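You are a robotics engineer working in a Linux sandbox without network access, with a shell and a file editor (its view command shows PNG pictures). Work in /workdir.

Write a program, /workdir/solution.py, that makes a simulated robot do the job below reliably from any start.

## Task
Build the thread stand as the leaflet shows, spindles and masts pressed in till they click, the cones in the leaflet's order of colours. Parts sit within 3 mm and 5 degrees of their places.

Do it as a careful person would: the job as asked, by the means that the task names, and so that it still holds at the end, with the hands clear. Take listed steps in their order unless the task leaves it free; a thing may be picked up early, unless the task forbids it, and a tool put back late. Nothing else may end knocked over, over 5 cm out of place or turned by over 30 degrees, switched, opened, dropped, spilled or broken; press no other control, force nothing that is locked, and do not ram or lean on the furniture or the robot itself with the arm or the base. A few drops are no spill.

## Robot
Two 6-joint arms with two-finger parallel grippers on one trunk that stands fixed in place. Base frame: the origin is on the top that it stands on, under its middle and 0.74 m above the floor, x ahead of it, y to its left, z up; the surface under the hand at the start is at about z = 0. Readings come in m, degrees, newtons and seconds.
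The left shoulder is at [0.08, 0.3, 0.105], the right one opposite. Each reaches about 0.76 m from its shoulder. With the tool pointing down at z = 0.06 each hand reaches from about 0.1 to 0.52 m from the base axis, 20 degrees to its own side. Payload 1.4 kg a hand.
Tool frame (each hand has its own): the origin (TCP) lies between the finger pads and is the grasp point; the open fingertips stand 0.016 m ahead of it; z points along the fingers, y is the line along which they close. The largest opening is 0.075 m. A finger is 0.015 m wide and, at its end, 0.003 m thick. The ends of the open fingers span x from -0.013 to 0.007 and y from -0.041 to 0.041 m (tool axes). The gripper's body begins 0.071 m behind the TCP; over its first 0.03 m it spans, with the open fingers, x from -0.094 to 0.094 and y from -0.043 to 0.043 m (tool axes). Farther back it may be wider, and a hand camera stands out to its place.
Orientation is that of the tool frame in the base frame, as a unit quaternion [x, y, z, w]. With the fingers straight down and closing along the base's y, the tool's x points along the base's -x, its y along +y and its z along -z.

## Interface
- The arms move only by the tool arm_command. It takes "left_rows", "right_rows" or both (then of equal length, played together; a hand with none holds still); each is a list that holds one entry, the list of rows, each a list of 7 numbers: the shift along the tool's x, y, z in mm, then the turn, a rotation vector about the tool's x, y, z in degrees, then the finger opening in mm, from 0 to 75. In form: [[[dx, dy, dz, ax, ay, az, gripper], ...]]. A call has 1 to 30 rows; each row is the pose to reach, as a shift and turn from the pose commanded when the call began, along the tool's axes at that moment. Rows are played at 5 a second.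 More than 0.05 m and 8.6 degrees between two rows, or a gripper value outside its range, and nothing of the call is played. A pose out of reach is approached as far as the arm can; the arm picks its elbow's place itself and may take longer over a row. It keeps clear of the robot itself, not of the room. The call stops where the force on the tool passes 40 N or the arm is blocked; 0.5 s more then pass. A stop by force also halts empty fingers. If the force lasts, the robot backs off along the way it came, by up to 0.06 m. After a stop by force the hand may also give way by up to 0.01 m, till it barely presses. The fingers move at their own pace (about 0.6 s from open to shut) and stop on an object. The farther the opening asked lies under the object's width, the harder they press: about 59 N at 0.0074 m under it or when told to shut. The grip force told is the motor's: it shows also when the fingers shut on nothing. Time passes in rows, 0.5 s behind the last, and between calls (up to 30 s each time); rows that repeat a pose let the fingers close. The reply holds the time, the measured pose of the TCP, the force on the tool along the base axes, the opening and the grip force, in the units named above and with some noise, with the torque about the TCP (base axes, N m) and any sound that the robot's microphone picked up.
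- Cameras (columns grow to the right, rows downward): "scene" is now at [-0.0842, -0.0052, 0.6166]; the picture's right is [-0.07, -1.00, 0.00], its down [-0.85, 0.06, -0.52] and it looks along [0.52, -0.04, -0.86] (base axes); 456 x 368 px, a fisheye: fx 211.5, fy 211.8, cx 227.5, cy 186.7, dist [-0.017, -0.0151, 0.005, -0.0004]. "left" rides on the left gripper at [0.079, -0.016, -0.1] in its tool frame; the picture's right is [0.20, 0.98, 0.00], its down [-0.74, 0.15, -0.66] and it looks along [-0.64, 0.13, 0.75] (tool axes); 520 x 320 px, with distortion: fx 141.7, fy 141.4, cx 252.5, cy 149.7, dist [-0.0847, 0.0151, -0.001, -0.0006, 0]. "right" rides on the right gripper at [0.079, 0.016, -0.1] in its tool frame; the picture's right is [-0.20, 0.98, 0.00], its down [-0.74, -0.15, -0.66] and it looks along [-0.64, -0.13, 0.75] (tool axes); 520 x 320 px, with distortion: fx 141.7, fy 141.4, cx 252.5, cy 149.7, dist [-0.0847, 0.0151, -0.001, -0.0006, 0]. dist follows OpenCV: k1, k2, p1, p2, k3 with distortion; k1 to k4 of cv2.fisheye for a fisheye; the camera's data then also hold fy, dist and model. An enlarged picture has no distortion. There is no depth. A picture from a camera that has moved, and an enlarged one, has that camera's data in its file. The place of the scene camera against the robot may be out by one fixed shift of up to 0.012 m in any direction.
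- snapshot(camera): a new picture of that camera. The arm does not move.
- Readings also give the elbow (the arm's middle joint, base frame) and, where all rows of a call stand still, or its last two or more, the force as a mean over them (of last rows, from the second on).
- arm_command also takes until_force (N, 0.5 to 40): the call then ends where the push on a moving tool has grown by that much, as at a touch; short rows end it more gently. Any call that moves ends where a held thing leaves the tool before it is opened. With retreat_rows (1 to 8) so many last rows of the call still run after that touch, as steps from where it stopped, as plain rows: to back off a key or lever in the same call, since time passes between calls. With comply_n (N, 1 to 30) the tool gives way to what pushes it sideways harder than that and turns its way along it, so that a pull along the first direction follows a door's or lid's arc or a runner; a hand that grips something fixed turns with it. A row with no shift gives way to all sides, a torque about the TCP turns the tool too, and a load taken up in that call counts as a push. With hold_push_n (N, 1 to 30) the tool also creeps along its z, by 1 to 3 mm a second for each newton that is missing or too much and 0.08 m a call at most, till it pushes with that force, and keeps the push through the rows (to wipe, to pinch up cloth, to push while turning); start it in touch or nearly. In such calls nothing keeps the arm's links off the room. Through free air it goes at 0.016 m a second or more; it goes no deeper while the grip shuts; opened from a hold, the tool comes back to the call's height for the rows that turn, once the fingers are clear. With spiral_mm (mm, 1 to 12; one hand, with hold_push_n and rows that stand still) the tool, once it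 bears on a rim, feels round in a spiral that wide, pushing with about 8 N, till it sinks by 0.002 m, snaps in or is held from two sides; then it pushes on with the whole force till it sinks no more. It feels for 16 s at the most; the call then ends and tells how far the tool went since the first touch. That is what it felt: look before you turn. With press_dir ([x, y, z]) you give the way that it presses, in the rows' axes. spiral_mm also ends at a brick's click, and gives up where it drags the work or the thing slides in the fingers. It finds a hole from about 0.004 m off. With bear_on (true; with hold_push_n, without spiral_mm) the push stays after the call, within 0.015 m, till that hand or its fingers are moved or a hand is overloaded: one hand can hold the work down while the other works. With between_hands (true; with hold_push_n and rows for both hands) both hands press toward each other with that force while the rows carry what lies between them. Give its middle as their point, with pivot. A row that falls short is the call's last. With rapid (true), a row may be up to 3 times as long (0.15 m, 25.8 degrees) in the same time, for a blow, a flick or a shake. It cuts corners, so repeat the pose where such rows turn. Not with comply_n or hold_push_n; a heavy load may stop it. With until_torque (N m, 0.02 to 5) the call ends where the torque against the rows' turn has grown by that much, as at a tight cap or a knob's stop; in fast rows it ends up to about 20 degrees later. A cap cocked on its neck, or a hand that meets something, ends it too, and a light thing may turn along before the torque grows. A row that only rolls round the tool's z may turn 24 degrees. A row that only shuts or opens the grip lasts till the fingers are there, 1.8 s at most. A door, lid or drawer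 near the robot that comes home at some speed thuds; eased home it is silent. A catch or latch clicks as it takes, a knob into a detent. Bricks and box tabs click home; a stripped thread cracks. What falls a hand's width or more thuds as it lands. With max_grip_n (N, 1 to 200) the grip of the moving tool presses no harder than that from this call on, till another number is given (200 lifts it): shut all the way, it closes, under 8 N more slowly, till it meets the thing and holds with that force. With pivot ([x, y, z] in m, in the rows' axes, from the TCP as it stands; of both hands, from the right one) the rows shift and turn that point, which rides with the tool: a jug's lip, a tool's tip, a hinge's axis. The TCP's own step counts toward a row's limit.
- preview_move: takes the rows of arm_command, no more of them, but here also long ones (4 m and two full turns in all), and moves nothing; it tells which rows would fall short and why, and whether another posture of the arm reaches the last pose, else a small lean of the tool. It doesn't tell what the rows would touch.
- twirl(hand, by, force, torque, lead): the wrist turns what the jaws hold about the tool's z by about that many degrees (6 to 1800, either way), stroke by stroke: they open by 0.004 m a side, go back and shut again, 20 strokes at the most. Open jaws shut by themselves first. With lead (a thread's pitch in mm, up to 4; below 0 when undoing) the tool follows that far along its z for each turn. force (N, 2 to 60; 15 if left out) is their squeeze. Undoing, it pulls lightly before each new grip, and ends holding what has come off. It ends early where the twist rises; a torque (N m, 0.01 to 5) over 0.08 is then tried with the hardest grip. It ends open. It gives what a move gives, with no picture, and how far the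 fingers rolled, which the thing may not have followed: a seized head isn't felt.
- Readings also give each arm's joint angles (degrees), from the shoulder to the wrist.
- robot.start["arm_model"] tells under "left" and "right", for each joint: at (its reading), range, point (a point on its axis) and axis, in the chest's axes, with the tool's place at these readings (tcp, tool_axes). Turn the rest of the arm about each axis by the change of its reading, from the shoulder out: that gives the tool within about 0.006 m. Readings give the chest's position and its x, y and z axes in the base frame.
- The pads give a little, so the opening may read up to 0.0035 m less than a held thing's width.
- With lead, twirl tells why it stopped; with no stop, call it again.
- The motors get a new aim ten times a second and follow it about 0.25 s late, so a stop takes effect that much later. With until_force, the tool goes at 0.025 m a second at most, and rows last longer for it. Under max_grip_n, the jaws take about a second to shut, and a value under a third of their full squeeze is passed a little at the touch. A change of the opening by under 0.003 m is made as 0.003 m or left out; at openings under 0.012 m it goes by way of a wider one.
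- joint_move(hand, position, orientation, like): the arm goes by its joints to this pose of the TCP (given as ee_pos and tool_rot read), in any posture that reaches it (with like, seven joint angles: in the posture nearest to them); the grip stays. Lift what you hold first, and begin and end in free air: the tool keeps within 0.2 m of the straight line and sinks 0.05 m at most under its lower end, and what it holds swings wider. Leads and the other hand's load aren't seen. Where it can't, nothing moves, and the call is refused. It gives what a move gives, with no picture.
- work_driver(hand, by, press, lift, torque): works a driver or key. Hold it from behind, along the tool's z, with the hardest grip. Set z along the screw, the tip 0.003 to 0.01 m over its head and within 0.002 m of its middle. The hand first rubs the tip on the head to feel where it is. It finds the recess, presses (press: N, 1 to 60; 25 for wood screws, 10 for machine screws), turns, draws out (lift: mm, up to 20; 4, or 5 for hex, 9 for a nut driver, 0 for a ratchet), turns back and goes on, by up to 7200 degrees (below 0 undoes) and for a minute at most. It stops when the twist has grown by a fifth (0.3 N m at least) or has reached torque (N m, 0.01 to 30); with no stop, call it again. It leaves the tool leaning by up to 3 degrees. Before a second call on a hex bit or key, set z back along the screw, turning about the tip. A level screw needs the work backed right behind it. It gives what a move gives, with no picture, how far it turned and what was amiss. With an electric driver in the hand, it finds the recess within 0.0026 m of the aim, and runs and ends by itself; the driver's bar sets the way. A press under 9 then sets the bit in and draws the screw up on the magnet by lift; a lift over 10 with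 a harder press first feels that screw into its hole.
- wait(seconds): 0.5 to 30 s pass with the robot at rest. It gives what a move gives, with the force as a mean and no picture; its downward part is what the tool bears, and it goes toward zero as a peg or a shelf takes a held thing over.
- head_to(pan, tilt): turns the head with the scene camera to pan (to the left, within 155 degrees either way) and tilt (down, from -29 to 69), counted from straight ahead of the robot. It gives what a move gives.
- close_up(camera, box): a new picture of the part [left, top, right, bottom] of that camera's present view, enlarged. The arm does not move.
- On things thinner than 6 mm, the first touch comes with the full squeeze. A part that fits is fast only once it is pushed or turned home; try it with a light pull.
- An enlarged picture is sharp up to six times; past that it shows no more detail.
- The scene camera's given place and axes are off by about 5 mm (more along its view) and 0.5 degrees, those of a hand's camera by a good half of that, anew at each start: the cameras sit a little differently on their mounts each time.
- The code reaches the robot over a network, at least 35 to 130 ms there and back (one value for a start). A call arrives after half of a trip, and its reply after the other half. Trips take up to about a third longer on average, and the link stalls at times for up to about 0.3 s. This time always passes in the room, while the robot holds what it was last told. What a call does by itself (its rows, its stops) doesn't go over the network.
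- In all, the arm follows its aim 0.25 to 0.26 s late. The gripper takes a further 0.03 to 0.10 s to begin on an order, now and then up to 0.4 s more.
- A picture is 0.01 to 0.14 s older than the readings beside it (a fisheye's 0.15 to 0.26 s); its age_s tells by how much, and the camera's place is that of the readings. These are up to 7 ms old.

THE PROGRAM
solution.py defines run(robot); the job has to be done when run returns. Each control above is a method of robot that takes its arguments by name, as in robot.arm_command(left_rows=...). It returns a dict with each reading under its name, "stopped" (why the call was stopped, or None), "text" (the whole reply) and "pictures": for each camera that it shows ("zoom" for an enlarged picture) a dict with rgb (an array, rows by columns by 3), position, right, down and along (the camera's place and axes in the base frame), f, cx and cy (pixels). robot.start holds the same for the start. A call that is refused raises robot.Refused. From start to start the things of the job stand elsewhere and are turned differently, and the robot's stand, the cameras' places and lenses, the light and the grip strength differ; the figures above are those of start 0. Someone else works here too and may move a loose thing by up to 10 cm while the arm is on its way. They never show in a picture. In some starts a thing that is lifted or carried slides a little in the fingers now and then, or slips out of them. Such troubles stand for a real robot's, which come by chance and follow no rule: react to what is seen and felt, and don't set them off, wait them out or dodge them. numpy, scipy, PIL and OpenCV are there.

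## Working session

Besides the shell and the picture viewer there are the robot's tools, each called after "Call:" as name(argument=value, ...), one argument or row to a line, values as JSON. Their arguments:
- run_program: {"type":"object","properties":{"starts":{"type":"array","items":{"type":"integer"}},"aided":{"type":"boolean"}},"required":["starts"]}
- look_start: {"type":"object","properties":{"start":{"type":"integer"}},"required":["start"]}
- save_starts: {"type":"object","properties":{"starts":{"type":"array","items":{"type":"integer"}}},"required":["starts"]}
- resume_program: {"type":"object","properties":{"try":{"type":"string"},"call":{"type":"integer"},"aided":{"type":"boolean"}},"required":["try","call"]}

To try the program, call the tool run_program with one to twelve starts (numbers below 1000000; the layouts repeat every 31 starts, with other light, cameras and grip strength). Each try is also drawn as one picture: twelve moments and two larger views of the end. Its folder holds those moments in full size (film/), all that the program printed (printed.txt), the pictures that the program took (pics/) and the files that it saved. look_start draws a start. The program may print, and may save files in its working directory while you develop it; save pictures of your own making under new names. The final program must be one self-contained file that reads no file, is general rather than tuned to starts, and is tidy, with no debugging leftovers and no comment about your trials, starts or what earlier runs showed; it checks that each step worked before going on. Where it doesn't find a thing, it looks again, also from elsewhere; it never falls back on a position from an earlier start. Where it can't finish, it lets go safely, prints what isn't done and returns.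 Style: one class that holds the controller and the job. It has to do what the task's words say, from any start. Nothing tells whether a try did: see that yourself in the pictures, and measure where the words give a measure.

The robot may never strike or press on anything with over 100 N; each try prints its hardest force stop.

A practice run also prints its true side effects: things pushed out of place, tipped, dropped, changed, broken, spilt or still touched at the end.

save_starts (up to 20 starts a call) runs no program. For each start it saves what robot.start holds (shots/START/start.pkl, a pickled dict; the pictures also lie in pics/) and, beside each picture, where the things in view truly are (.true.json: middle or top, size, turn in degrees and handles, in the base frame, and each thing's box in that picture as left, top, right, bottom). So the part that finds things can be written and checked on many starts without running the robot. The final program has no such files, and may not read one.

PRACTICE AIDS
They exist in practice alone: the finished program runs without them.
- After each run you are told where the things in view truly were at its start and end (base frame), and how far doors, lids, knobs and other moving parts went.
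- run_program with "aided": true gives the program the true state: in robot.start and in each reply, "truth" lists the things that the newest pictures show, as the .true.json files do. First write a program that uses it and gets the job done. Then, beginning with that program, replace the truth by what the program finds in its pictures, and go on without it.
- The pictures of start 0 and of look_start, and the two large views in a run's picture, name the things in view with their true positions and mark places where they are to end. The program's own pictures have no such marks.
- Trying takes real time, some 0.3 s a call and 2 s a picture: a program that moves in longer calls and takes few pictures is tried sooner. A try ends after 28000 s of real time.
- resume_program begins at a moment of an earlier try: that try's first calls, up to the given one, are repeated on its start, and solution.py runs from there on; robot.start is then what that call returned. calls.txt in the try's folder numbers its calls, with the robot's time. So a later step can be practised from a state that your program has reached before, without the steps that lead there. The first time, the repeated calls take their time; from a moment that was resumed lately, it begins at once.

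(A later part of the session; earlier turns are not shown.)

```bash
cd /workdir && cat x_mast2.py; cat show.sh; sh show.sh 025 198 120 260 | cut -c1-260 | head -150
```

```text
# ---- practice: masts and bar only; the bar is pushed off its place before it is let go
_prepare=Job.prepare
def prepare(s):
    _prepare(s); s.slots=[x for x in s.slots if x.kind in('mast','bar')]
Job.prepare=prepare
_insert=Job.insert; NB=[0]
_rng=np.random.default_rng(int(time.time()*1000)%100000+os.getpid())
def insert(s,arm,way):
    _insert(s,arm,way)
    if way.slot is s.slots[-1] and NB[0]<2:
        a=_rng.uniform(0,6.28); s.glide(arm,shifted(arm.tool,0.006*np.array([np.cos(a),np.sin(a),0])),0.002); log('EXP pushed',np.degrees(a))
Job.insert=insert
_tu=Job.true_up
def true_up(s,arm,way):
    NB[0]+=1
    if NB[0]>1: log('EXP true_up'); _tu(s,arm,way); log('EXP end')
Job.true_up=true_up
_inspect=Job.inspect
def inspect(s):
    r=_inspect(s)
    if s.slots[-1].done and NB[0]==1:
        log('EXP not astray, forced'); s.slots[-1].done=False; s.loose.append(s.slots[-1].part(s.base)); return False
    return r
Job.inspect=inspect
# show.sh RUN START FROM TO [grep-v pattern]
awk -v a=$3 -v b=$4 '$1+0>=a && $1+0<=b' runs/$1_start$2/log.txt | grep -Ev "${5:-zzzz}" | sed 's/\. / /g; s/\.\]/]/g; s/  */ /g' | cut -c1-${6:-135}
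 120 glide [ 371.3 -308 153.1] err [-0.3 0.5 -0.4] F [ 2.5 -0.7 1.1] w 9.9
 123 settle 3 [0.2 0 0.3]
 124 reg True [ 0 0.6 -0 ] 0
 126 fit mast d [ 0.1 0.1 -0.4] [-0 0.1 -0 ] m 0.63 s 0.56 dr [ 0 -0 0] nv 2 c [ 373 -306.7 120.5] lean 0.7 
 127 dip [1 0.6 6.6] -> [ 0.1 0 -2.2]
 128 glide [ 371.8 -308.2 136.2] err [0.1 0.2 2.8] F [ 1.6 -0.8 1.6] w 9.9
 129 press [-0.4 -0.6 7.7] F [0.4 0.2 2.1] w 9.9
 130 press [-0.7 -1.1 3.8] F [0.3 0.4 5.5] w 9.9
 131 press [-0.8 -1.3 2.1] F [ 1.4 -1.1 9.6] w 9.9
 132 TEXT ['heard: snap'] w 0.0749 0.0099
 132 press [-1.1 -1.8 -1.8] F [-0.3 1.3 12.2] w 9.9
 133 press [-0.4 -0.9 -1.1] F [ 0.8 -0.6 1.8] w 9.9
 134 fingers 35.7
 135 glide [ 348.8 -329 197.2] err [-0.1 1 -2.4] F [ 0.5 1 -1 ] w 35.7
 136 travel right p[ 8 -667 289] hd -98 tilt 33 err [ 1.6 -1.6 -0.4] 0.0s
 139 fit holder d [ 0.4 -0.3 -0.4] [0 0 0] m 0.44 s 1.00 dr [0 0 0] nv 1 c [ 585.8 -408.7 29.2] lean 0.2 TE [ 0.7 -1.9 -1.8] 0
 140 insp mast d [ 0.1 0.2 -0.4] lean 0.4 match 0.64 seen 0.75
 140 insp mast d [ 0.2 -0 1.3] lean 0.8 match 0.65 seen 0.78
 140 === bar navy -> the guide bar 6s cost 13.7 left [ 190 -102 8] lean 2 grip 40/14 | take 7.5 p[178 -10 14] hd -80 tilt 41 open 37 | 
 142 travel left p[170 39 71] hd -80 tilt 41 err [0.6 1.9 0.5] 0.1s
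 143 reg False [0 0 0] 0
 145 fit bar d [-2.7 -0 0.3] [ 1.1 0.4 -1.1] m 0.00 s 0.85 dr [-2.2 1.8 -2.4] nv 2 c [ 187.4 -102.5 8 ] lean 2.0 TE none
 145 fit bar d [-2.2 0.2 -1.5] [ 3.7 -0.7 -7.6] m 0.00 s 0.77 dr [-1.6 1.8 -1.7] nv 2 c [ 187.8 -102.5 6.1] lean 4.4 TE none
 145 fit bar d [-0.4 0.1 -0.4] [ 1.1 0.1 -1.3] m 0.00 s 0.75 dr [-1.2 2.2 -3 ] nv 2 c [ 187.4 -102.5 5.7] lean 5.1 TE none
 145 fit bar d [-0.7 0.2 0.1] [ 2.5 0.8 -1.8] m 0.00 s 0.82 dr [-3.1 3.1 -4.2] nv 2 c [ 186.7 -102.5 8 ] lean 88.6 TE none
 145 PRINT trying again: a bar is not where it was
 147 travel left p[ 8 667 289] hd 98 tilt 33 err [ 1.6 -0.2 -0.9] 0.1s
 150 found bar navy [119 -91.5 9.9] lean 2 match 0.82 seen 0.87 TE [-1.7 -0.2 3.9] 0
 151 insp mast d [-0 0.2 -0.1] lean 0.6 match 0.64 seen 0.75
 151 insp mast d [0.2 0 0.7] lean 0.8 match 0.64 seen 0.79
 151 === bar navy -> the guide bar 5s cost 35.7 left [119 -91 10] lean 2 grip 40/14 | take 29.5 p[118 2 20] hd -88 tilt 38 open 46 | pu
 153 travel left p[117 48 79] hd -88 tilt 38 err [1.3 1.1 1.4] 0.1s
 154 reg False [0 0 0] 0
 156 fit bar d [ 0.9 -0.4 -3 ] [-0.7 -0.2 -0.2] m 0.78 s 0.81 dr [ 0.5 0.2 -1.6] nv 2 c [119.9 -91.8 7 ] lean 1.4 TE [-0.8 -0.6 1 ] 0
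 156 fit bar d [-0.7 5 7.9] [-0.2 12.4 0.1] m 0.59 s 0.77 dr [-2.6 -4.4 8.7] nv 2 c [119.1 -86.9 13.6] lean 101.4 TE [-1.5 4.4 7.6] 0
 157 glide [118.5 36.3 60.1] err [ 0.2 0.6 -0.9] F [0.2 2.2 0.5] w 46.0
 158 glide [119.2 8.4 24.8] err [-0.1 2.2 -0.3] F [ 0.3 -0.5 1.6] w 46.0
 159 glide [119.4 1.4 16 ] err [-0.2 6 3.6] F [ 1.5 12 13.2] w 46.0
 167 settle 8 [ 0.8 -5.4 -3.3]
 168 fingers 21.3
 169 TEXT ['stopped in row 5 (left hand): the held thing left the tool; the commanded pose is now the measured one'] w 0.0 0.0357
 169 PRINT trying again: the left arm stopped: stopped in row 5 (left hand): the held thing left the tool; the commanded pose is now th
 170 fingers 46.4
 171 resync left
 174 travel left p[ 8 667 289] hd 98 tilt 33 err [ 0 -1.7 -1.8] 0.1s
 177 fit holder d [ 0.4 -0.3 -0.4] [0 0.1 0 ] m 0.46 s 1.00 dr [0 0 0] nv 1 c [ 586.2 -408.9 28.8] lean 0.1 TE [ 1.2 -2.1 -2.2] 0
 178 found bar navy [122.6 -95.7 8.7] lean 1 match 0.80 seen 0.89 TE [-2.1 -0.5 2.7] 0
 179 insp mast d [-0 0.2 -0.1] lean 0.5 match 0.63 seen 0.75
 179 insp mast d [0.1 0.1 0.7] lean 0.8 match 0.64 seen 0.79
 179 === bar navy -> the guide bar 6s cost 29.9 left [123 -96 9] lean 1 grip 40/14 | take 23.6 p[122 -2 19] hd -89 tilt 39 open 46 | pu
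 179 hover left (array([-0.1, 0.1, 0.2]), np.float64(-31.78095461137091), 25)
 181 travel left p[291 -53 230] hd -36 tilt 30 err [-1.4 1.3 0.9] 0.1s
 182 reg True [-0.3 -0.3 -0.2] 0
 182 hover left (array([0 , 0.1, 0.2]), np.float64(-52.254106708813694), 35)
 183 travel left p[ 371 -102 270] hd -52 tilt 50 err [-3.7 0.1 -0.2] 0.0s
 184 reg True [0.1 0.2 0.1] 0
 184 hover left (array([ 0 , -0 , 0.2]), np.float64(-32.097536973809824), 40)
 185 travel left p[ 372 -182 230] hd -39 tilt 59 err [ 1.1 2.5 -0.1] 0.0s
 185 reg False [0 0 0] 0
 185 hover left (array([0.1, 0.1, 0.2]), np.float64(-64.26637976401736), 25)
 186 travel left p[421 -52 230] hd -56 tilt 44 err [-1.5 -1.7 -5.2] 0.0s
 187 reg True [ 0.4 -0.3 0.4] 0
 187 hover left (array([0 , 0.3, 0.2]), np.float64(-91.19920332313191), 15)
 188 travel left p[370 148 250] hd -55 tilt 30 err [-0.4 0.9 -0.7] 0.0s
 189 reg True [-0.6 -0.1 0.2] 0
 191 travel left p[ 8 667 289] hd 98 tilt 33 err [-0.8 -0.3 1.7] 0.1s
 193 travel left p[121 44 77] hd -89 tilt 39 err [-0 1.1 -1.1] 0.1s
 194 reg False [0 0 0] 0
 196 fit bar d [ 0.7 -1 -2.6] [-0.5 0.1 -0.2] m 0.78 s 0.81 dr [-0.8 -0.1 0.1] nv 2 c [123.4 -96.6 6.1] lean 1.0 TE [-1.4 -1.4 0.1] 0
 196 fit bar d [-0.5 4.2 7.4] [-0 11.3 0.1] m 0.57 s 0.82 dr [-4 -4.8 10.2] nv 2 c [122.8 -92.4 12.3] lean 100.9 TE [-1.9 2.8 6.3] 0
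 197 glide [122.5 31.8 59.1] err [-1.2 1 -1 ] F [0.6 0.3 1.2] w 46.4
 198 glide [123 3.7 23.9] err [-0.2 -0.2 -2.2] F [0 0.6 0.4] w 46.4
 199 glide [123.1 -3.3 15.1] err [-0.5 4.7 3.4] F [ 0.6 9.2 11.1] w 46.4
 207 settle 8 [ 0.5 -4.3 -3.4]
 208 TEXT ['stopped in row 1 (left hand): the force on the tool passed its limit at 40 N (the readings are from after the stop); the co
 208 PRINT trying again: the left arm stopped: stopped in row 1 (left hand): the force on the tool passed its limit at 40 N (the readin
 209 fingers 45.6
 210 resync left
 213 travel left p[ 8 667 289] hd 98 tilt 33 err [ 0.2 -0.2 1.1] 0.1s
 216 fit holder d [ 0.4 -0.2 -0.3] [0 0 0] m 0.46 s 1.00 dr [0 0 0] nv 1 c [ 586.6 -409.2 28.5] lean 0.1 TE [ 1.5 -2.4 -2.5] 0
 217 insp mast d [-0.1 0.2 -0.4] lean 0.4 match 0.65 seen 0.75
 217 insp mast d [ 0.2 -0 0.9] lean 0.6 match 0.64 seen 0.79
 217 === bar navy -> the guide bar 5s cost 33.9 left [123 -97 6] lean 1 grip 40/14 | take 27.7 p[123 -3 15] hd -89 tilt 39 open 46 | pu
 219 travel left p[123 44 73] hd -89 tilt 39 err [ 1.8 -0.1 -1.5] 0.1s
 220 reg False [0 0 0] 0
 222 fit bar d [0 0.5 0.3] [-0.3 -0.4 0 ] m 0.79 s 0.83 dr [ 0.3 -0.4 0.4] nv 2 c [123.3 -96.1 6.4] lean 1.0 TE [-1.5 -1 0.4] 0
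 222 fit bar d [-1.1 5.2 9.1] [ 0.1 11.8 0 ] m 0.57 s 0.81 dr [-2.2 -4 9.1] nv 2 c [122 -90.9 14.2] lean 101.0 TE [-2.7 4.3 8.2] 0
 223 glide [122.6 32.7 58.6] err [-0.3 0.1 -0.2] F [0.8 0.1 1.1] w 45.6
 224 glide [122.9 4.3 23.7] err [-0.4 0.9 -1 ] F [0.2 1 1.1] w 45.6
 225 glide [123 -2.8 15 ] err [-0.5 5.6 3.4] F [0.1 9.3 9.2] w 45.6
 233 settle 8 [ 0.5 -5.4 -3.4]
 234 TEXT ['stopped in row 1 (left hand): the force on the tool passed its limit at 40 N (the readings are from after the stop); the co
 234 PRINT trying again: the left arm stopped: stopped in row 1 (left hand): the force on the tool passed its limit at 40 N (the readin
 235 fingers 46.0
 236 resync left
 239 travel left p[ 8 667 289] hd 98 tilt 33 err [ 0.5 -0.9 -1 ] 0.1s
 242 fit holder d [ 0.4 -0.2 -0.3] [ 0 0 -0] m 0.47 s 1.00 dr [0 0 0] nv 1 c [ 587 -409.4 28.2] lean 0.2 TE [ 1.9 -2.6 -2.8] 0
 243 insp mast d [-0 0.2 -0 ] lean 0.2 match 0.64 seen 0.74
 243 insp mast d [0.1 0.1 0.9] lean 0.5 match 0.64 seen 0.79
 243 === bar navy -> the guide bar 5s cost 38.5 left [123 -96 6] lean 1 grip 40/14 | take 32.3 p[123 -3 15] hd -89 tilt 39 open 46 | pu
 245 travel left p[122 45 73] hd -89 tilt 39 err [ 0.9 0.5 -0.9] 0.1s
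 246 reg False [0 0 0] 0
 248 fit bar d [ 0.2 -0.1 -0.6] [-0.1 -0.5 -0 ] m 0.79 s 0.83 dr [-0.3 -0.2 1 ] nv 2 c [123.4 -96.3 5.8] lean 1.4 TE [-1.3 -1.1 -0.2] 0
 248 fit bar d [-1.4 3.8 9.7] [ 1.5 11.7 0.5] m 0.55 s 0.84 dr [-2 -1.4 6.3] nv 2 c [122 -92.4 14.4] lean 100.3 TE [-2.8 2.8 8.4] 0
 249 glide [122.4 32.9 57.7] err [ 0.1 0.2 -0.2] F [ 0.6 -0.5 1.8] w 46.0
 250 glide [123 4.3 23 ] err [-1.1 1.6 -1.9] F [-0.6 1.3 1.2] w 46.0
 251 glide [123.1 -2.9 14.3] err [-0.8 5.9 3.5] F [ 1.1 10.5 11.9] w 45.6
 259 settle 8 [ 0.8 -5.2 -3 ]
 260 fingers 21.3
```

```bash
cd /workdir && sh show.sh 025 198 260 394 "insp|fit holder|reg " 200 | head -90; ls runs/025_start198 runs/025_start198/film; grep "===" runs/025_start198/log.txt | cut -c1-330
```

```text
 260 fingers 21.3
 261 glide [122.4 -4.9 57.3] err [-0.4 -1.2 0.5 0.1 -1.2 -0.3] F [ 1 -0.7 -1.6] w 21.3
 262 travel left p[371 -61 217] hd -90 tilt 40 err [-2.8 -0.9 -2.2] 0.0s
 265 fit bar d [ 1.3 -4.3 1 ] [0 0.2 0.7] m 0.74 s 0.78 dr [0.9 0.1 0.1] nv 2 c [ 370.6 -155.8 203.9] lean 0.6 TE [-2.6 -0.4 -0.1] 0
 267 fit mast d [ 0 -0 0] [-0.1 -0 -0 ] m 0.59 s 0.79 dr [0 0 0] nv 1 c [370.7 2.8 98 ] lean 0.1 TE [-1.3 0.1 0 ] 0
 268 fit mast d [-0 -0.1 0 ] [-0.2 0 0 ] m 0.49 s 0.78 dr [0 0 0] nv 1 c [ 373.1 -307.1 98 ] lean 0.2 
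 268 pins [-0 0.4 0.1 0.4]
 268 AIM the guide bar
 271 fit bar d [ 0.1 -0.1 -0 ] [-0 -0 0] m 0.72 s 0.78 dr [0.4 0.1 0.1] nv 2 c [ 371.3 -155.8 203.9] lean 0.7 TE [-1.9 -0.4 -0.1] 0
 272 glide [370.2 -55.5 203.9] err [ 1.3 -2 -4.7 1.8 -2 -3.7] F [ 3.4 -3.5 1.1] w 21.3
 275 settle 3 [ 0.1 -0.1 1.7 -0.1 -0.1 0.4]
 278 fit bar d [-0.2 -0.4 -0.5] [ 0 0.1 -0.1] m 0.75 s 0.78 dr [0.4 0 0.1] nv 2 c [ 370 -152.3 192.6] lean 0.3 TE [-1.1 0.1 -0.4] 1
 284 settle 6 [ 0.1 -0.1 2.3 0.3 -0.1 0.3]
 287 fit bar d [-0.1 0.1 0.2] [-0 0.1 0 ] m 0.74 s 0.78 dr [0.3 0.1 0.1] nv 2 c [ 370.3 -151.9 192.3] lean 0.0 TE [-1.8 -0.6 0.3] 1
 289 settle 2 [ 0.1 -0.1 0.8 0.2 -0.1 -1 ]
 292 fit bar d [0.1 0.1 0 ] [-0 0.1 0.1] m 0.73 s 0.78 dr [0.2 0 0 ] nv 2 c [ 371.4 -151.5 192.4] lean 0.3 TE [-1.7 -0.1 0.4] 1
 293 dip [ 0 0.9 4 -0.4 0.9 4.8] -> [ 1.1 -0.3 -8.7 0.1 -0.3 -3.4]
 294 glide [370.8 -55.9 187.9] err [ 1.8 -0.6 -7.7 1.6 -0.6 -5.4] F [ 2.8 -3.2 0.2] w 21.3
 295 glide [370.8 -55.9 180.4] err [ 0.6 -1 1.8 1 -1 0.7] F [ 4.6 -3.5 3.7] w 21.3
 296 glide [376.4 -53.1 181.3] err [-3.9 -1.6 2.7 -2.1 -1.6 1.2] F [-2.1 0.6 -2.1] w 21.3
 296 EXP pushed 38.71356007935724
 297 fingers 47.1
 298 glide [375.5 -6.9 240.6] err [0.5 0.2 0.6] F [-1.7 0.6 -1.8] w 47.1
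 300 travel left p[ 8 667 289] hd 98 tilt 33 err [-0.2 -1.4 -4 ] 0.1s
 304 EXP not astray, forced
 307 === bar navy -> the guide bar 0s cost 6.8 left [ 372 -152 170] lean 0 grip 40/10 | take 1.0 p[371 -62 174] hd -90 tilt 40 open 46 | put 0.8 p[371 -62 174] hd -90 tilt 40
 309 travel left p[371 -14 231] hd -90 tilt 40 err [ 0.3 1.6 -0.5] 0.1s
 312 fit bar d [2.2 1.4 0.2] [ 0.1 0.9 -0.6] m 0.73 s 0.94 dr [-1.2 -1.1 0.2] nv 2 c [ 374.2 -151 170.2] lean 0.9 TE [-1 0.4 0.2] 1
 312 fit bar d [ 1 -0.2 -1 ] [-0.6 -1.9 -0.7] m 0.52 s 0.95 dr [ 0.5 0.6 -0.3] nv 2 c [ 375.2 -151.1 168.9] lean 91.0 TE [ 0 0.2 -1.1] 1
 313 glide [373.1 -25.6 217.3] err [-0.9 0.9 0.8] F [1.1 0 1.1] w 47.1
 314 glide [373.3 -54.6 182.9] err [-1.3 0.9 1.6] F [ 0.4 -0.3 1.1] w 47.1
 315 glide [373.4 -61.8 174.3] err [-1.1 0.7 1.7] F [0.5 0.6 1.7] w 47.1
 315 settle 0 [ 1.1 -0.7 -1.7]
 316 fingers 21.7
 317 glide [372.1 -60.9 210.6] err [-0.3 0.3 1.7 -0.4 0.3 4.4] F [-2.7 2.6 -4.4] w 21.7
 318 travel left p[371 -61 206] hd -90 tilt 40 err [ 2.4 -0.1 -7.5] 0.0s
 321 fit bar d [0.5 0.4 0.2] [0.1 0 0.2] m 0.76 s 0.75 dr [0.2 0.1 0.1] nv 2 c [ 374.5 -152 197.7] lean 0.8 TE [-1.6 0.3 0.7] 1
 323 fit mast d [-0 -0.1 0 ] [-0.2 0.1 -0 ] m 0.52 s 0.79 dr [0 0 0] nv 1 c [370.8 2.9 98 ] lean 0.2 TE [-2.2 0.3 0 ] 1
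 324 fit mast d [ 0 -0 0] [-0 -0 0] m 0.57 s 0.74 dr [0 0 0] nv 1 c [ 373 -307.3 98 ] lean 0.0 
 324 pins [ 0.1 0.3 -0.1 0.3]
 324 AIM the guide bar
 327 fit bar d [ 0.5 -0.1 -0.1] [ 0 -0.2 0.2] m 0.74 s 0.76 dr [0.2 0.1 0.1] nv 2 c [ 375.1 -152.1 197.7] lean 0.7 TE [-1.1 0.2 -0.3] 1
 328 glide [370.2 -60.7 194 ] err [ 1 -0.7 -1.9 0.5 -0.7 -2.5] F [ 3.1 -2.8 0.8] w 21.7
 330 settle 2 [-0.5 0.1 2.1 -0.4 0.1 2.6]
 333 fit bar d [-0 -0 -0.1] [ 0 0 -0] m 0.73 s 0.75 dr [0.1 0 0.1] nv 2 c [ 371.3 -151.8 192.4] lean 0.4 TE [-1.8 -0.5 -0.6] 1
 334 dip [-0.1 0.5 3.8 -0.8 0.5 5.2] -> [ 2.1 -1.5 -2 1.2 -1.5 -1.4]
 335 glide [370.9 -61.2 177.8] err [ 1.1 -1.3 -4.8 1.1 -1.3 -5.4] F [ 2.9 -2.8 0.3] w 21.7
 336 glide [370.9 -61.2 170.3] err [ 0.7 -1.3 0.2 0.8 -1.3 2 ] F [ 3.1 -1.9 1.8] w 21.7
 337 glide [366.7 -66 170.8] err [ 2.2 0.6 -0.1 3.9 0.6 -0.7] F [ 4.6 -2.8 2.9] w 21.7
 337 EXP pushed 215.97199548240525
 338 fingers 47.5
 338 EXP true_up
 339 fit bar d [-0.5 -3.5 0 ] [ 0 0 -0] m 0.76 s 0.79 dr [0 0 0] nv 1 c [ 371.4 -155.9 170 ] lean 0.0 TE [-0.8 -0.5 0 ] 0
 340 fingers 21.7
 341 fit bar d [-0.7 -3.5 0 ] [0 0 0.2] m 0.77 s 0.83 dr [0 0 0] nv 1 c [ 371.2 -155.9 170 ] lean 0.0 TE [-1 -0.5 0 ] 0
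 349 settle 8 [ 0.1 1 -0.4 0.3 1 2 ]
 350 fit bar d [-0.6 -2 0 ] [ 0 0 -0.3] m 0.79 s 0.83 dr [0 0 0] nv 1 c [ 371.3 -154.3 170 ] lean 0.0 TE [-0.9 0.1 0 ] 1
 358 settle 8 [-0.2 1.8 0.1 0.9 1.8 0.4]
 359 fit bar d [-0.6 -1.6 0 ] [ 0 0 -0.2] m 0.78 s 0.83 dr [0 0 0] nv 1 c [ 371.3 -153.9 170 ] lean 0.0 TE [-0.9 0.4 0 ] 1
 367 settle 8 [ 0.1 1.5 -0.3 1.4 1.5 -0.3]
 368 fit bar d [-0.4 -1.6 0 ] [ 0 0 -0.2] m 0.79 s 0.83 dr [0 0 0] nv 1 c [ 371.5 -153.9 170 ] lean 0.0 TE [-0.7 -0.5 0 ] 1
 376 settle 8 [-0.3 1 0.1 0.2 1 0.4]
 377 fit bar d [-0.5 -1.2 0 ] [ 0 0 -0.2] m 0.79 s 0.83 dr [0 0 0] nv 1 c [ 371.4 -153.5 170 ] lean 0.0 TE [-0.8 -0.2 -1 ] 1
 385 settle 8 [ 0.5 1.2 -1.1 1.2 1.2 -0.8]
 386 fit bar d [ 0 -0.8 0 ] [ 0 0 -0.2] m 0.79 s 0.83 dr [0 0 0] nv 1 c [ 371.9 -153.1 170 ] lean 0.0 TE [-0.2 0.3 -1 ] 1
 387 fingers 47.5
 388 fit bar d [-0.6 -0.6 0 ] [ 0 0 -0] m 0.76 s 0.79 dr [0 0 0] nv 1 c [ 371.3 -152.9 170 ] lean 0.0 TE [-0.8 0.5 0 ] 0
 388 EXP end
 389 glide [369.8 -16.5 230.5] err [-0.2 0 -4.8] F [-0.3 -0.9 -2.1] w 47.5
 391 travel left p[ 8 667 289] hd 98 tilt 33 err [ 0.3 -0.3 -0.1] 0.1s
 394 PRINT the stand is built
runs/025_start198:
calls.txt
dbg
dyn.pkl
film
film.png
log.txt
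pics
printed.txt
solution.py

runs/025_start198/film:
00_0s.png
01_22s.png
02_49s.png
03_69s.png
04_98s.png
05_124s.png
06_155s.png
07_207s.png
08_276s.png
09_329s.png
10_420s.png
11_484s.png
  63 ===  mast steel -> mast 1 0s cost 1.0 right [ 459. -402. 104.] lean 0 grip 25/115 | take 0.1 p[ 459. -402. 135.] hd 1 tilt 25 open 35 | put 0.3 p[371. 3. 129.] hd 70 tilt 25
 101 ===  mast steel -> mast 2 0s cost 1.2 right [ 501. -402. 104.] lean 0 grip 25/115 | take 0.0 p[ 502. -402. 135.] hd -9 tilt 25 open 35 | put 0.6 p[ 373. -307. 129.] hd 40 tilt 25
 140 ===  bar navy -> the guide bar 6s cost 13.7 left [ 190. -102. 8.] lean 2 grip 40/14 | take 7.5 p[178. -10. 14.] hd -80 tilt 41 open 37 | put 0.9 p[371. -59. 178.] hd -90 tilt 40
 151 ===  bar navy -> the guide bar 5s cost 35.7 left [119. -91. 10.] lean 2 grip 40/14 | take 29.5 p[118. 2. 20.] hd -88 tilt 38 open 46 | put 0.9 p[371. -59. 178.] hd -90 tilt 40
 179 ===  bar navy -> the guide bar 6s cost 29.9 left [123. -96. 9.] lean 1 grip 40/14 | take 23.6 p[122. -2. 19.] hd -89 tilt 39 open 46 | put 0.9 p[371. -59. 178.] hd -90 tilt 40
 217 ===  bar navy -> the guide bar 5s cost 33.9 left [123. -97. 6.] lean 1 grip 40/14 | take 27.7 p[123. -3. 15.] hd -89 tilt 39 open 46 | put 0.9 p[371. -59. 178.] hd -90 tilt 40
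 243 ===  bar navy -> the guide bar 5s cost 38.5 left [123. -96. 6.] lean 1 grip 40/14 | take 32.3 p[123. -3. 15.] hd -89 tilt 39 open 46 | put 0.9 p[371. -59. 178.] hd -90 tilt 40
 307 ===  bar navy -> the guide bar 0s cost 6.8 left [ 372. -152. 170.] lean 0 grip 40/10 | take 1.0 p[371. -62. 174.] hd -90 tilt 40 open 46 | put 0.8 p[371. -62. 174.] hd -90 tilt 40
```

```bash
cd /workdir && cat src/60_plan.py
```

```text
# ---------------------------------------------------------------- planning

GRIP_HEIGHTS = {'spindle': (0.066, 0.082, 0.05), 'mast': (0.115, 0.135, 0.08), 'holder': (0.024, 0.032, 0.04),
                'cone': (0.06, 0.07, 0.05, 0.036, 0.022)}
FRICTION = np.array([0.2, 0.5, 0.5, 0.35, 0.4, 0.4])
JERK = np.array([0.12, 0.25, 0.35, 0.12, 0.08, 0.08])
SHOULDER = np.eye(6)[1]
WEIGHT = {'spindle': 0.2, 'mast': 1.0, 'holder': 0.15, 'cone': 0.85, 'bar': 1.1}
STIFFNESS = np.array([80.0, 80.0, 80.0, 10.0, 10.0, 10.0])
ALLOWANCE = {'ground': 0.008, 'robot': -0.019}
NEVER = 60.0


@lru_cache(maxsize=None)
def hand_points(hand, millimetres):
    solids = hand_solids(hand, millimetres / 1000)
    return np.vstack([s.surface(0.007 if k in (0, 3) else 0.014) for k, s in enumerate(solids)])


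def clearances(P, obstacles, enough=0.03):
    """For each set of points in P, its least distance from the obstacles."""
    x, y, z = across = np.ascontiguousarray(P.reshape(-1, 3).T)
    gaps, lowest, highest = np.full(len(x), enough), across.min(1), across.max(1)
    boxes = np.array([thing.box for thing in obstacles]) + [[-enough], [enough]]
    for k in np.flatnonzero(((boxes[:, 0] < highest) & (boxes[:, 1] > lowest)).all(1)):
        (x0, y0, z0), (x1, y1, z1) = boxes[k]
        near = np.flatnonzero((x > x0) & (x < x1) & (y > y0) & (y < y1) & (z > z0) & (z < z1))
        if len(near):
            distances = obstacles[k].distance(across[:, near].T)
            if obstacles[k].kind == 'ground':
                distances = np.minimum(distances, 3 * distances)
            gaps[near] = np.minimum(gaps[near], distances + ALLOWANCE.get(obstacles[k].kind, 0))
    return gaps.reshape(P.shape[:2]).min(1)


def room_along(hand, joints, points, obstacles):
    """The room that the arm and the points on its tool have at each of these postures."""
    T, bends, axes = arm_chain(hand, joints)
    P = points @ T[:, :3, :3].transpose(0, 2, 1) + T[:, None, :3, 3]
    wrist = bends[:, 4:5] + axes[:, 4:5] * [[0], [0.065]]
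    bones = np.concatenate([np.linspace(bends[:, 2], bends[:, 3], 6, axis=1), wrist], axis=1)
    upper, Q = (bends[:, 2] - bends[:, 1]) / UPPER_ARM, P - bends[:, None, 1]
    along = (Q @ upper[..., None])[..., 0]
    aside = np.sqrt(np.maximum(np.einsum('ijk,ijk->ij', Q, Q) - along ** 2, 0))
    own = corner_distance(aside - 0.068, abs(along - UPPER_ARM / 2) - UPPER_ARM / 2 - 0.034).min(1) - 0.006
    return np.min([clearances(P, obstacles, 0.04), clearances(bones, obstacles, 0.09) - 0.045, own], axis=0)


class Grip:
    """A way to hold a part: the tool's pose in the part's frame, the width between the pads, and its cost."""

    def __init__(self, T, width, cost=0.0):
        self.T, self.width, self.cost = T, width, cost
        self.camera_below = T[2, 0] < 0.05

    def eased(self):
        """A holder rights itself, so a hand that leans far may let it go on the edge of its flange."""
        toward = unit(self.T[:3, 2] * [1, 1, 0])
        tip = np.clip(angle_between(self.T[:3, 2], -UP) - 35, 0, 30)
        return Grip(pose(0.02 * toward, turn(cross(UP, toward), tip)) @ pose(-0.02 * toward) @ self.T, self.width)


def grip_depths(kind, lean):
    """How far ahead of the TCP the part's axis may pass. A tapered part bears on the fingers' ends, and a lying
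    rod is pinched by their very corners."""
    if kind == 'holder':
        return [0.01]
    if kind == 'cone':
        return [0, 0.007] if abs(lean) > 45 else [0.007]
    if abs(lean) > 45:
        ahead = np.sign(lean) * tool_axes(0, lean)[0]
        return [0.016 + (max(-0.010 * ahead[0], 0.005 * ahead[0]) - 0.0028) / ahead[2]]
    return [0, 0.01] if abs(lean) > 25 else [0]


@lru_cache(maxsize=None)
def grips(kind):
    part, found = Thing(kind, np.eye(4)), []
    if kind == 'bar':
        for roll, width in ((0, 0.022), (90, 0.012), (270, 0.012)):
            for lean, depth, along in product(range(-40, 41, 5), (0.005, 0.010), 0.029 * np.arange(-3, 4)):
                R = turn([0, 1, 0], roll) @ tool_axes(90, lean)
                T = pose(part.middle + [0, along, 0], R) @ pose([0, 0, -depth])
                found.append(Grip(T, width, (lean / 30) ** 2 + 50 * depth + 35 * abs(along) + (3 if roll else 0)))
    else:
        leans = [*range(-130, -60, 10), *range(-60, 70, 5), *range(70, 141, 10)]
        for (rank, height), lean in product(enumerate(GRIP_HEIGHTS[kind]), leans):
            depths = grip_depths(kind, lean) if rank < 2 or abs(lean) > 45 else []
            for depth in depths:
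                T = pose([0, 0, height], tool_axes(0, lean)) @ pose([0 if kind in RODS else 0.002, 0, -depth])
                solid = next(s for s in part.solids if s.z1 > height - 0.006)
                width = 2 * np.interp(height - 0.006, [solid.z0, solid.z1], [solid.r0, solid.r1])
                awkward = min(((abs(lean) - 10) / 20) ** 2, 1 + abs(lean) / 50)
                found.append(Grip(T, width, awkward + 0.5 * rank + 60 * (depth - depths[0]) + (lean < 0)))
    body = np.vstack([s.surface(0.01) for hand in SIDE for s in hand_solids(hand, 0)[6:]])
    return sorted((g for g in found if part.distance(apply(g.T, body)).min() > 0.008), key=lambda g: g.cost)


def pushing(hand, q, point, force):
    """The joint command under which the soft arm, standing at q, pushes `point` of its tool down."""
    T, points, axes = arm_chain(hand, q)
    lever = (T[..., :3, :3] @ point + T[..., :3, 3])[..., None, :] - points
    return q - np.degrees((axes[..., 0] * lever[..., 1] - axes[..., 1] * lever[..., 0]) * force / STIFFNESS)


def bearing(arm, q):
    """The joint command under which the arm stays at q with what it holds."""
    return pushing(arm.hand, q, arm.held.centre, -WEIGHT[arm.held.kind]) if arm.held else q


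def posture_costs(arm, T, push=None):
    """How awkward the arm is at each of these tool poses; `push` is a point of the tool that has to press."""
    q = joints_for(arm.hand, T) - np.degrees(arm.x[:6])
    margin = joint_margin(q)
    if push is not None:
        margin = np.minimum(margin, joint_margin(pushing(arm.hand, q, push, 25)))
    costs = np.maximum(0, (9 - margin) / 4) ** 2 + (q[..., 4] / 50) ** 2 + (q[..., 5] / 70) ** 2
    return np.where(margin < 2.5, NEVER, costs)


# A pose T of the tool at its work, with the straight way `free` by which the open hand comes or leaves, the
# straight way `carry` by which it brings or lifts the part, and the slot that it serves.
Way = namedtuple('Way', 'cost T free carry opening slot')
Plan = namedtuple('Plan', 'cost arm part grip take put targets')


def sight_costs(arm, T, foot, eye, screens):
    """Aiming needs the part's foot in plain view of both cameras, and them to look across each other."""
    P, place, lens = hand_points(arm.hand, 20) - foot, apply(T[0], foot), (T @ arm.mount)[:, :3, 3]
    aside = np.sqrt(((P * P).sum(1) - (unit(eye - place) @ T[:, :3, :3] @ P.T) ** 2).min(1))
    across = abs(wrap(heading(place - eye) - heading(place - lens), 180))
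    past = clearances(np.linspace(place, lens, 16, axis=1), screens) if screens else 1
    _, down, ahead = apply(inverse(arm.mount), foot)
    faults = np.broadcast_arrays((0.025 - aside) / 0.02, (65 - across) / 40, 1.2 - past / 0.01,
                                 8 * (abs(down) / ahead - 0.9))
    return [3, 1.5, 4, 24] @ np.clip(faults, 0, 1)


def crowding_cost(room):
    return max(0, (0.013 - room) / 0.004) ** 2 + max(0, -room / 0.001)


def best_way(arm, part, grip, carry, obstacles, bound=NEVER, eye=None, press=False):
    """The cheapest way to have the part, where it is, in this grip. `eye` is to see the part's foot."""
    foot, lying = inverse(grip.T)[:3, 3], part.kind != 'bar' and part.lean > 45
    spins = np.arange(0, 360, 180 if part.kind == 'bar' else 10)
    if lying:
        spins = heading(-part.T[2, :3]) - heading(grip.T[:3, 2]) + np.array([0, -8, 8])
    T = part.T @ pose(np.zeros(3), about(2, np.radians(spins))) @ grip.T
    costs = np.where(T[:, 2, 2] < 0.2, posture_costs(arm, T, foot if press else None), NEVER)
    T, costs = T[costs < bound], costs[costs < bound]
    if len(T) == 0:
        return None
    frees = np.array([-0.075 * T[:, :3, 2], np.tile(0.07 * UP, (len(T), 1))])
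    costs = np.maximum(costs, posture_costs(arm, shifted(T, carry)))
    costs = np.maximum(costs, posture_costs(arm, shifted(T, frees))) + [[0], [0.2]] + lying * (T[:, 2, 1] / 0.2) ** 2
    costs[1, abs(T[:, 2, 1]) > 0.3] = NEVER
    for S in arm.shunned:
        near, aligned = np.linalg.norm(T[:, :3, 3] - S[:3, 3], axis=1) < 0.025, (T * S)[:, :3, :3].sum((1, 2)) > 2.93
        costs += 3 * (near & aligned)
    if eye is not None and part.kind != 'bar':
        screens = [t for t in obstacles if press and t.kind == 'cone']
        costs += sight_costs(arm, shifted(T, 0.7 * carry), foot, eye, screens)

    body = [t for t in obstacles if t.kind == 'robot' and t.distance(part.centre) < 0.15]

    @lru_cache(maxsize=None)
    def room(k, opening, way=None):
        """The arm's own guard keeps the hand off the robot's body as if the fingers were wide open."""
        steps = [0 * carry] if way is None else [*np.outer((0.15, 0.3, 0.5, 0.75, 1), frees[way, k]),
                                                 *np.outer((0.3, 0.65, 1), carry)]
        joints = joints_for(arm.hand, shifted(T[k], np.array(steps)))
        return min(room_along(arm.hand, joints, hand_points(arm.hand, millimetres), things).min()
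                   for millimetres, things in ((round(opening * 1000), obstacles), (75, body)) if things)

    best = None
    for way, k in zip(*np.unravel_index(np.argsort(costs, axis=None), costs.shape)):
        for extra, spare in ((0, 0.024), (0.4, 0.015), (1.5, 0.009)):
            cost, opening = costs[way, k] + extra, min(grip.width + spare, 0.075)
            if cost >= bound or room(k, opening) < -0.015:
                break
            if cost + crowding_cost(room(k, opening)) < bound:
                cost += crowding_cost(min(room(k, opening), room(k, opening, way)))
                if cost < bound:
                    best, bound = Way(cost, T[k], frees[way, k], carry, opening, None), cost
    return best


def raised(hand, T, height):
    """Joints for the tool this much higher, leaning outward as far as it must to reach."""
    outward = unit(cross(T[:3, 3] - arm_foot(hand), UP))
    leans = Rot.from_rotvec(np.outer(np.radians(np.arange(0, 61, 5)), outward)).as_matrix()
    q = joints_for(hand, pose(T[:3, 3] + height * UP, leans @ T[:3, :3]))
    return np.clip(q[np.argmax(np.minimum(joint_margin(q), 6))], JOINT_LOW + 2, JOINT_HIGH - 2)


def through(hand, postures):
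    """Postures in short steps from the first through the others."""
    path = [postures[0]]
    for a, b in zip(postures, postures[1:]):
        distance, angle = gap(tool_pose(hand, a), tool_pose(hand, b))
        count = int(max(distance / 0.025, angle / 6, abs(b - a).max() / 5)) + 1
        path += list(np.linspace(a, b, count + 1)[1:])


def route(hand, start, goal, points, obstacles):
    """Postures from one tool pose to another that keep clear of the obstacles, or as clear as can be."""
    a, b = (joints_for(hand, T) for T in (start, goal))
    heights = (0, 0.03, 0.07, 0.12, 0.18)
    vias = [[raised(hand, T, h) for T, h in ((start, i), (goal, j)) if h]
            for i, j in sorted(product(heights, heights), key=sum)]

    def detours():
        """Ways by a further posture, the lowest first: what slips from high up is hard to find again."""
        random, found = np.random.default_rng(0), []
        for ends in 5 * vias:
            middle = (a + b) / 2 + random.normal(size=6) * [25, 12, 12, 12, 18, 25]
            found.append(ends[:1] + [raised(hand, tool_pose(hand, middle), random.uniform(0, 0.12))] + ends[1:])
        yield from sorted(found, key=lambda via: tool_pose(hand, np.array(via))[:, 2, 3].max())

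    best = (np.inf, None)
    for via in chain(vias, detours()):
        path = through(hand, [a, *via, b])
        room, gone = room_along(hand, path, points, obstacles), np.arange(len(path))
        wanted = np.minimum(0.028, np.minimum(room[0] + 0.004 * gone, room[-1] + 0.004 * gone[::-1]))
        lack = (wanted - room).max()
        if lack < best[0]:
            best = (lack, path)
        if lack < 0.003:
            break
    return best[1]
```

View /workdir/runs/025_start198/film.png

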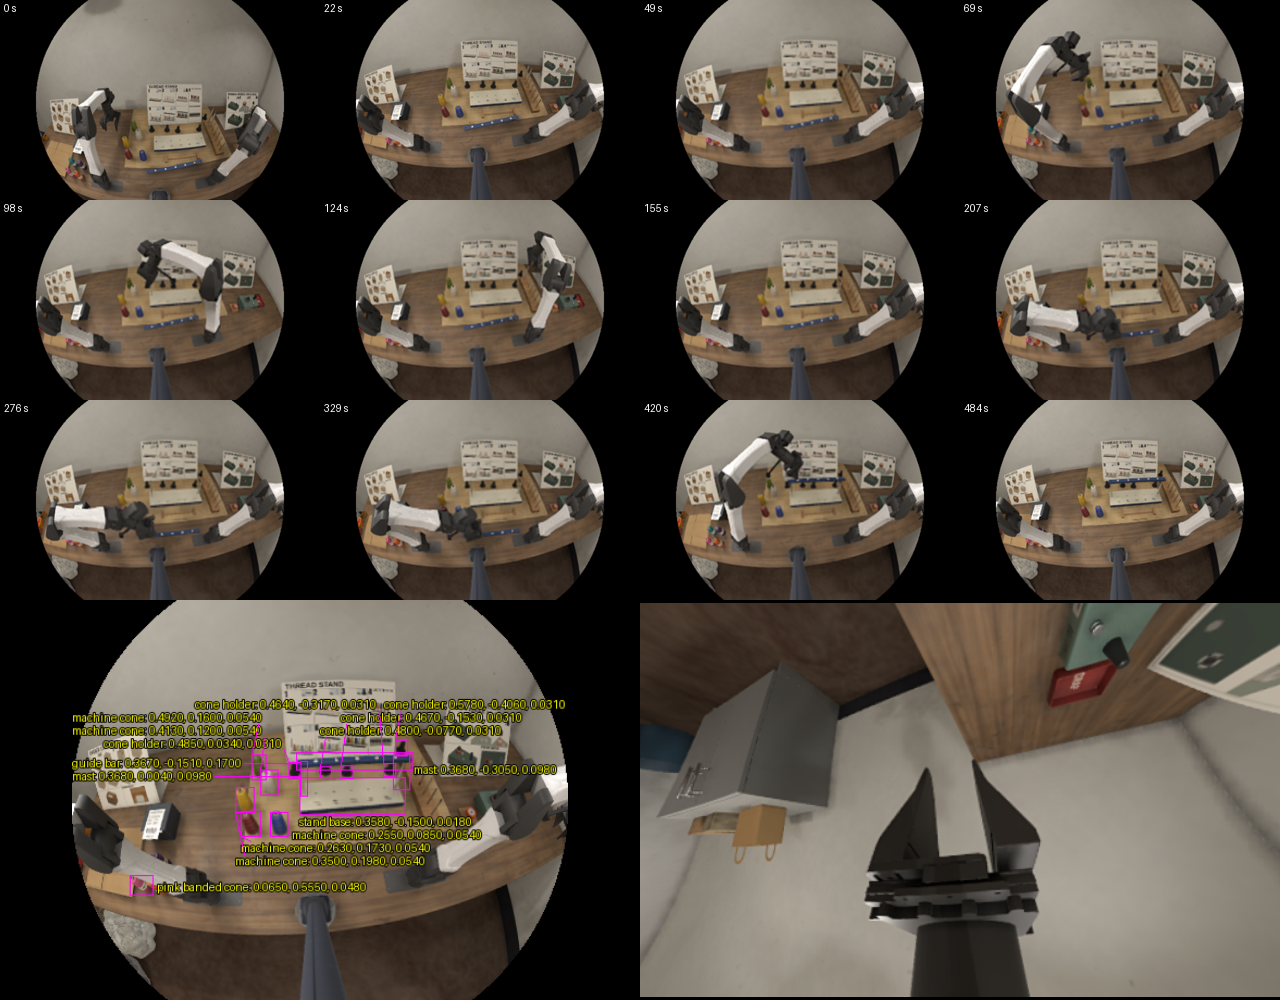

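```bash
cd /workdir && cat src/40_shapes.py; sed -n 1,60p psim.py
```

```text
# ---------------------------------------------------------------- solids

def corner_distance(a, b):
    """The signed distance from a solid, given those from two of its faces that meet squarely."""
    return np.sqrt(np.maximum(a, 0) ** 2 + np.maximum(b, 0) ** 2) + np.minimum(np.maximum(a, b), 0)


class Round:
    """A cone's frustum round the z axis."""

    def __init__(self, z0, r0, z1, r1):
        self.z0, self.r0, self.z1, self.r1 = z0, r0, z1, r1
        self.corners = np.vstack([self.ring(z0, r0, 40), self.ring(z1, r1, 40)])

    @staticmethod
    def ring(z, r, n):
        a = np.arange(n) * 2 * np.pi / n
        return np.c_[r * np.cos(a), r * np.sin(a), np.full(n, z)]

    def distance(self, p):
        x, y, z = p[..., 0], p[..., 1], p[..., 2]
        side = np.sqrt(x * x + y * y) - np.interp(z, (self.z0, self.z1), (self.r0, self.r1))
        return corner_distance(side, np.maximum(self.z0 - z, z - self.z1))

    def surface(self, step):
        t = np.linspace(0, 1, int((self.z1 - self.z0) / step) + 2)
        return np.vstack([self.ring(z, r, int(6.3 * r / step) + 3)
                          for z, r in zip(self.z0 + t * (self.z1 - self.z0), self.r0 + t * (self.r1 - self.r0))])


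class Block:
    """A box, given by its spans along x, y and z. With `end` its section changes along z to those spans."""

    def __init__(self, x, y, z, end=None):
        self.low, self.high = np.array([x, y, z], float).T
        self.corners = np.array([[a, b, c] for c, (xs, ys) in zip(z, ((x, y), end or (x, y))) for a in xs for b in ys])

    def distance(self, p):
        x, y, z = (np.maximum(self.low[k] - p[..., k], p[..., k] - self.high[k]) for k in range(3))
        return corner_distance(corner_distance(x, y), z)

    def surface(self, step):
        points = self.corners.reshape(2, 2, 2, 3)
        for axis in range(3):
            a, b = np.take(points, [0], axis), np.take(points, [1], axis)
            count = int(np.linalg.norm(b - a, axis=-1).max() / step) + 2
            points = np.concatenate([a + t * (b - a) for t in np.linspace(0, 1, count)], axis)
        outer = np.ones(points.shape[:3], bool)
        outer[1:-1, 1:-1, 1:-1] = False
        return points[outer]


def lathe(*profile):
    """Frusta through a profile of (height, radius) in mm."""
    return [Round(*np.array([*a, *b]) / 1000) for a, b in zip(profile, profile[1:]) if b[0] > a[0]]


class Thing:
    """Convex solids at a pose. A part's frame has its origin in the middle of its foot, and z up."""

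    def __init__(self, kind, T, solids=None, colour=None):
        self.kind, self.T = kind, T
        self.match, self.seen, self.drift = 0.0, 0.0, np.zeros(3)
        self.view, self.votes = None, 0.0      # of a lying rod: where it was found, and how sure its point is
        self.solids = SHAPES[kind] if solids is None else solids
        self.colour = colour or COLOUR_OF.get(kind)
        self.corners = np.vstack([s.corners for s in self.solids])
        self.middle = (self.corners.min(0) + self.corners.max(0)) / 2
        self.centre = apply(T, self.middle)
        self.radius = np.linalg.norm(self.corners - self.middle, axis=1).max()
        self.half_width, _, self.height = self.corners.max(0)
        self.outline = apply(T, self.corners)
        self.box = np.array([self.outline.min(0), self.outline.max(0)])

    def at(self, T):
        moved = Thing(self.kind, T, self.solids, self.colour)
        moved.view, moved.votes = self.view, self.votes
        return moved

    @property
    def lean(self):
        return angle_between(self.T[:3, 2], UP)

    @property
    def askew(self):
        """Whether it neither stands nor lies, and so may fall."""
        return 12 < self.lean < 45

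    def distance(self, P):
        p = (P - self.T[:3, 3]) @ self.T[:3, :3]
        return np.min([s.distance(p) for s in self.solids], axis=0)

    def surface(self, step):
        return np.vstack([s.surface(step) for s in self.solids])

    def points(self, step=0.02):
        """Points all over it, in the room."""
        return apply(self.T, self.surface(step))

    def turned(self, axis, degrees):
        """The thing turned about its middle, round an axis of its own."""
        return self.at(self.T @ pose(self.middle, turn(axis, degrees)) @ pose(-self.middle))


SHAPES = {
    'spindle': lathe((0, 2.1), (1.5, 3), (96, 3), (101, 1.2)),
    'mast': lathe((0, 2), (3, 4), (16, 4), (16, 5.5), (150, 5.5), (150, 2.7), (164, 2.7), (168, 1)),
    'holder': lathe((0, 20.6), (4, 20.6), (4, 14), (50, 8.3)),
    'cone': lathe((0, 16.5), (8, 16), (8, 22), (86, 15.7), (86, 6.5), (95, 5.7)),
    'bar': [Block((-0.011, 0.011), (-0.168, 0.168), (0, 0.012))],
    'base': [Block((-0.066, BASE_BACK), (-BASE_HALF, BASE_HALF), (MAT_Z - BASE_Z, 0))],
    'rack': [Block((-0.149, 0.149), (-0.03, 0.03), (0, 0.03))],
}
COLOUR_OF = {'spindle': 'steel', 'mast': 'steel', 'holder': 'black', 'bar': 'navy', 'rack': 'wood'}


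def hand_solids(hand, width):
    """The gripper in its tool frame: two fingers of three pieces each, then the body and the camera."""
    solids = []
    for s in (1, -1):
        def section(back, thickness):
            return (-back, 0.005), tuple(sorted([s * width / 2, s * (width / 2 + thickness)]))
        solids += [Block(*section(0.049, 0.010), (-0.02, 0.016), section(0.010, 0.003)),
                   Block(*section(0.090, 0.028), (-0.05, -0.02), section(0.049, 0.010)),
                   Block(*section(0.090, 0.028), (-0.071, -0.05))]
    lens = -0.017 * SIDE[hand]
    return solids + [Block((-0.094, 0.008), (-0.048, 0.048), (-0.092, -0.071)),
                     Block((-0.076, -0.012), (-0.032, 0.032), (-0.19, -0.092)),
                     Block((-0.015, 0.075), (-0.007 + min(lens, 0), 0.007 + max(lens, 0)), (-0.125, -0.102)),
                     Block((0.069, 0.103), (lens - 0.015, lens + 0.015), (-0.122, -0.088))]


def link(a, b, radius):
    """A rod from point a to point b."""
    length = np.linalg.norm(b - a)
    return Thing('robot', pose(a, swing(UP, b - a)), [Round(-radius / 2, radius, length + radius / 2, radius)])


def arm_links(hand, q):
    points = arm_chain(hand, q)[1]
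    foot = Thing('robot', pose(points[0] * [1, 1, 0]), [Block((-0.045, 0.045), (-0.11, 0.11), (0, 0.018)),
                                                        Round(0, 0.065, 0.13, 0.065)])
    elbow = points[2] + 0.03 * unit(points[2] - points[1])
    return [foot, link(points[1], elbow, 0.068), link(points[2], points[3], 0.06), link(points[3], points[4], 0.045)]


HEAD_POST = [Thing('robot', np.eye(4), [Round(0, 0.058, 0.05, 0.05)]),
             link(np.zeros(3), np.array([-0.09, 0, 0.4]), 0.028)]
"""planning only, on true layouts: python3 psim.py starts [kinds]"""
from dev import *
import time
exec(compile(open('/workdir/src/70_job.py').read(),'70_job','exec'))
np.set_printoptions(precision=0,suppress=True,linewidth=200)
class R0:
    Refused=Exception
def layout(s):
    r=R0(); r.start=pickle.load(open(f'shots/{s}/start.pkl','rb')); job=Job(r)
    L={}
    for f in sorted(glob.glob(f'shots/{s}/pics/*.true.json'),key=lambda f:'scene' not in f):
        d=json.load(open(f)); d=d if isinstance(d,list) else d.get('things',d)
        for t in d: L[(t['name'],tuple(t.get('centre',[0])))]=t
    L=list(L.values()); b=[t for t in L if t['name']=='stand base'][0]
    job.base=job.bench=pose([*b['centre'][:2],0.03],turn(UP,b['yaw']+90))@pose([0.0087,0,0])
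    job.scene=View(r.start['pictures']['scene'])
    job.fixtures += [Thing('ground', np.eye(4), [Block((-0.3, 1), (-1, 1), (-0.2, 0))]),Thing('ground', job.bench, [MAT]), Thing('rest', job.bench, BAR_REST),Thing('leaflet', job.bench @ LEAFLET_PLACE, [LEAFLET])]
    job.fixtures += [Thing('leaflet', job.bench @ T, [block]) for T, block in NEIGHBOURS]
    job.slots=stand_slots(THREADS); job.rack=Thing('rack',job.bench@pose([0.003,-0.25,-0.024]))
    job.loose=[Thing(k,job.rack.T@pose(p)) for k,p in RACK_SOCKETS]; n=0
    for t in L:
        kind={'cone holder':'holder','machine cone':'cone','guide bar':'bar'}.get(t['name'])
        if not kind: continue
        R=np.eye(3); c=np.array(t['centre'])
        if kind=='bar': R=turn(UP,t['yaw']+90)@turn([0,1,0],90 if t['tilt']>45 else 0); c[2]=max(c[2],0.012) if c[2]>0.008 else c[2]
        elif t['tilt']>45:
            want=180 if c[1]<0.2 else 90; h=min((t['yaw']+90,t['yaw']-90),key=lambda a:abs(wrap(a-want))); R=turn(UP,h)@turn([0,1,0],t['tilt'])
        p=Thing(kind,np.eye(4),colour=THREADS[n] if kind=='cone' else None); n+=kind=='cone'
        job.loose.append(p.at(pose(c-R@p.middle,R)))
    return job
def hd(T): return 'p%s hd %.0f tilt %.0f'%(' '.join(str((T[:3,3]*1000).round()).split()),heading(T[:3,2]),angle_between(T[:3,2],-UP))
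def pplan(r): return 'cost %.1f %s %s lean %.0f grip %.0f/%.0f | take %.1f %s o%.0f | put %.1f %s'%(r.cost,r.arm.hand,' '.join(str((r.part.centre*1000).round()).split()),r.part.lean,angle_between(r.grip.T[:3,2],-UP),r.grip.T[2,3]*1000,r.take.cost,hd(r.take.T),r.take.opening*1000,r.put.cost,hd(r.put.T))
def sim(s,kinds,least=0,prep=None):
    job=layout(s)
    if prep: prep(job)
    for _ in range(40):
        waiting=[x for x in job.slots if not x.done]
        if not waiting: break
        kind=waiting[0].kind; W=[x for x in waiting if x.kind==kind]
        if kind not in kinds:
            for x in W: x.done=True
            job.loose=[t for t in job.loose if t.kind!=kind]; continue
        t=time.process_time()
        try: r=job.choose(W)
        except Hitch as e:
            print(s,'FAIL',e,'%.0fs'%(time.process_time()-t),flush=True)
            for x in W: x.done=True
            job.loose=[t for t in job.loose if t.kind!=kind]; continue
        sl=r.put.slot; there=r.part.at(r.put.T@inverse(r.grip.T))
        if r.cost>least or sl not in job.slots: print(s,r.part.kind,r.part.colour,'->',sl.name,'(lean %.0f)'%there.lean if sl not in job.slots else '','%.0fs'%(time.process_time()-t),pplan(r),flush=True)
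        job.replace(r.part,None if sl in job.slots else sl.part(job.base) if there.lean<45 else there); sl.done=True
if __name__=='__main__':
    for s in sys.argv[1].split(','): sim(int(s),sys.argv[2].split(','),float(sys.argv[3]) if len(sys.argv)>3 else 0)
def why(job,hand,T,opening,but=None):
    q=joints_for(hand,T); _,b,_=arm_chain(hand,q); P=apply(T,hand_points(hand,opening)); bones=np.vstack([np.linspace(b[2],b[3],6),b[4]])
    o=sorted((min(t.distance(P).min(),t.distance(bones).min()-0.045)+ALLOWANCE.get(t.kind,0),t.kind,apply(inverse(T),P[t.distance(P).argmin()])*1000) for t in job.obstacles(but))[:2]
    d=link(b[1],b[2],0.068).distance(P); arm=[a for a in job.arms if a.hand==hand][0]
    print(hand,hd(T),'q',q,'posture %.1f'%posture_costs(arm,T),'own %.0f'%(d.min()*1000-6),apply(inverse(T),P[d.argmin()])*1000,[(round(x*1000),k,p.round().tolist()) for x,k,p in o])
```

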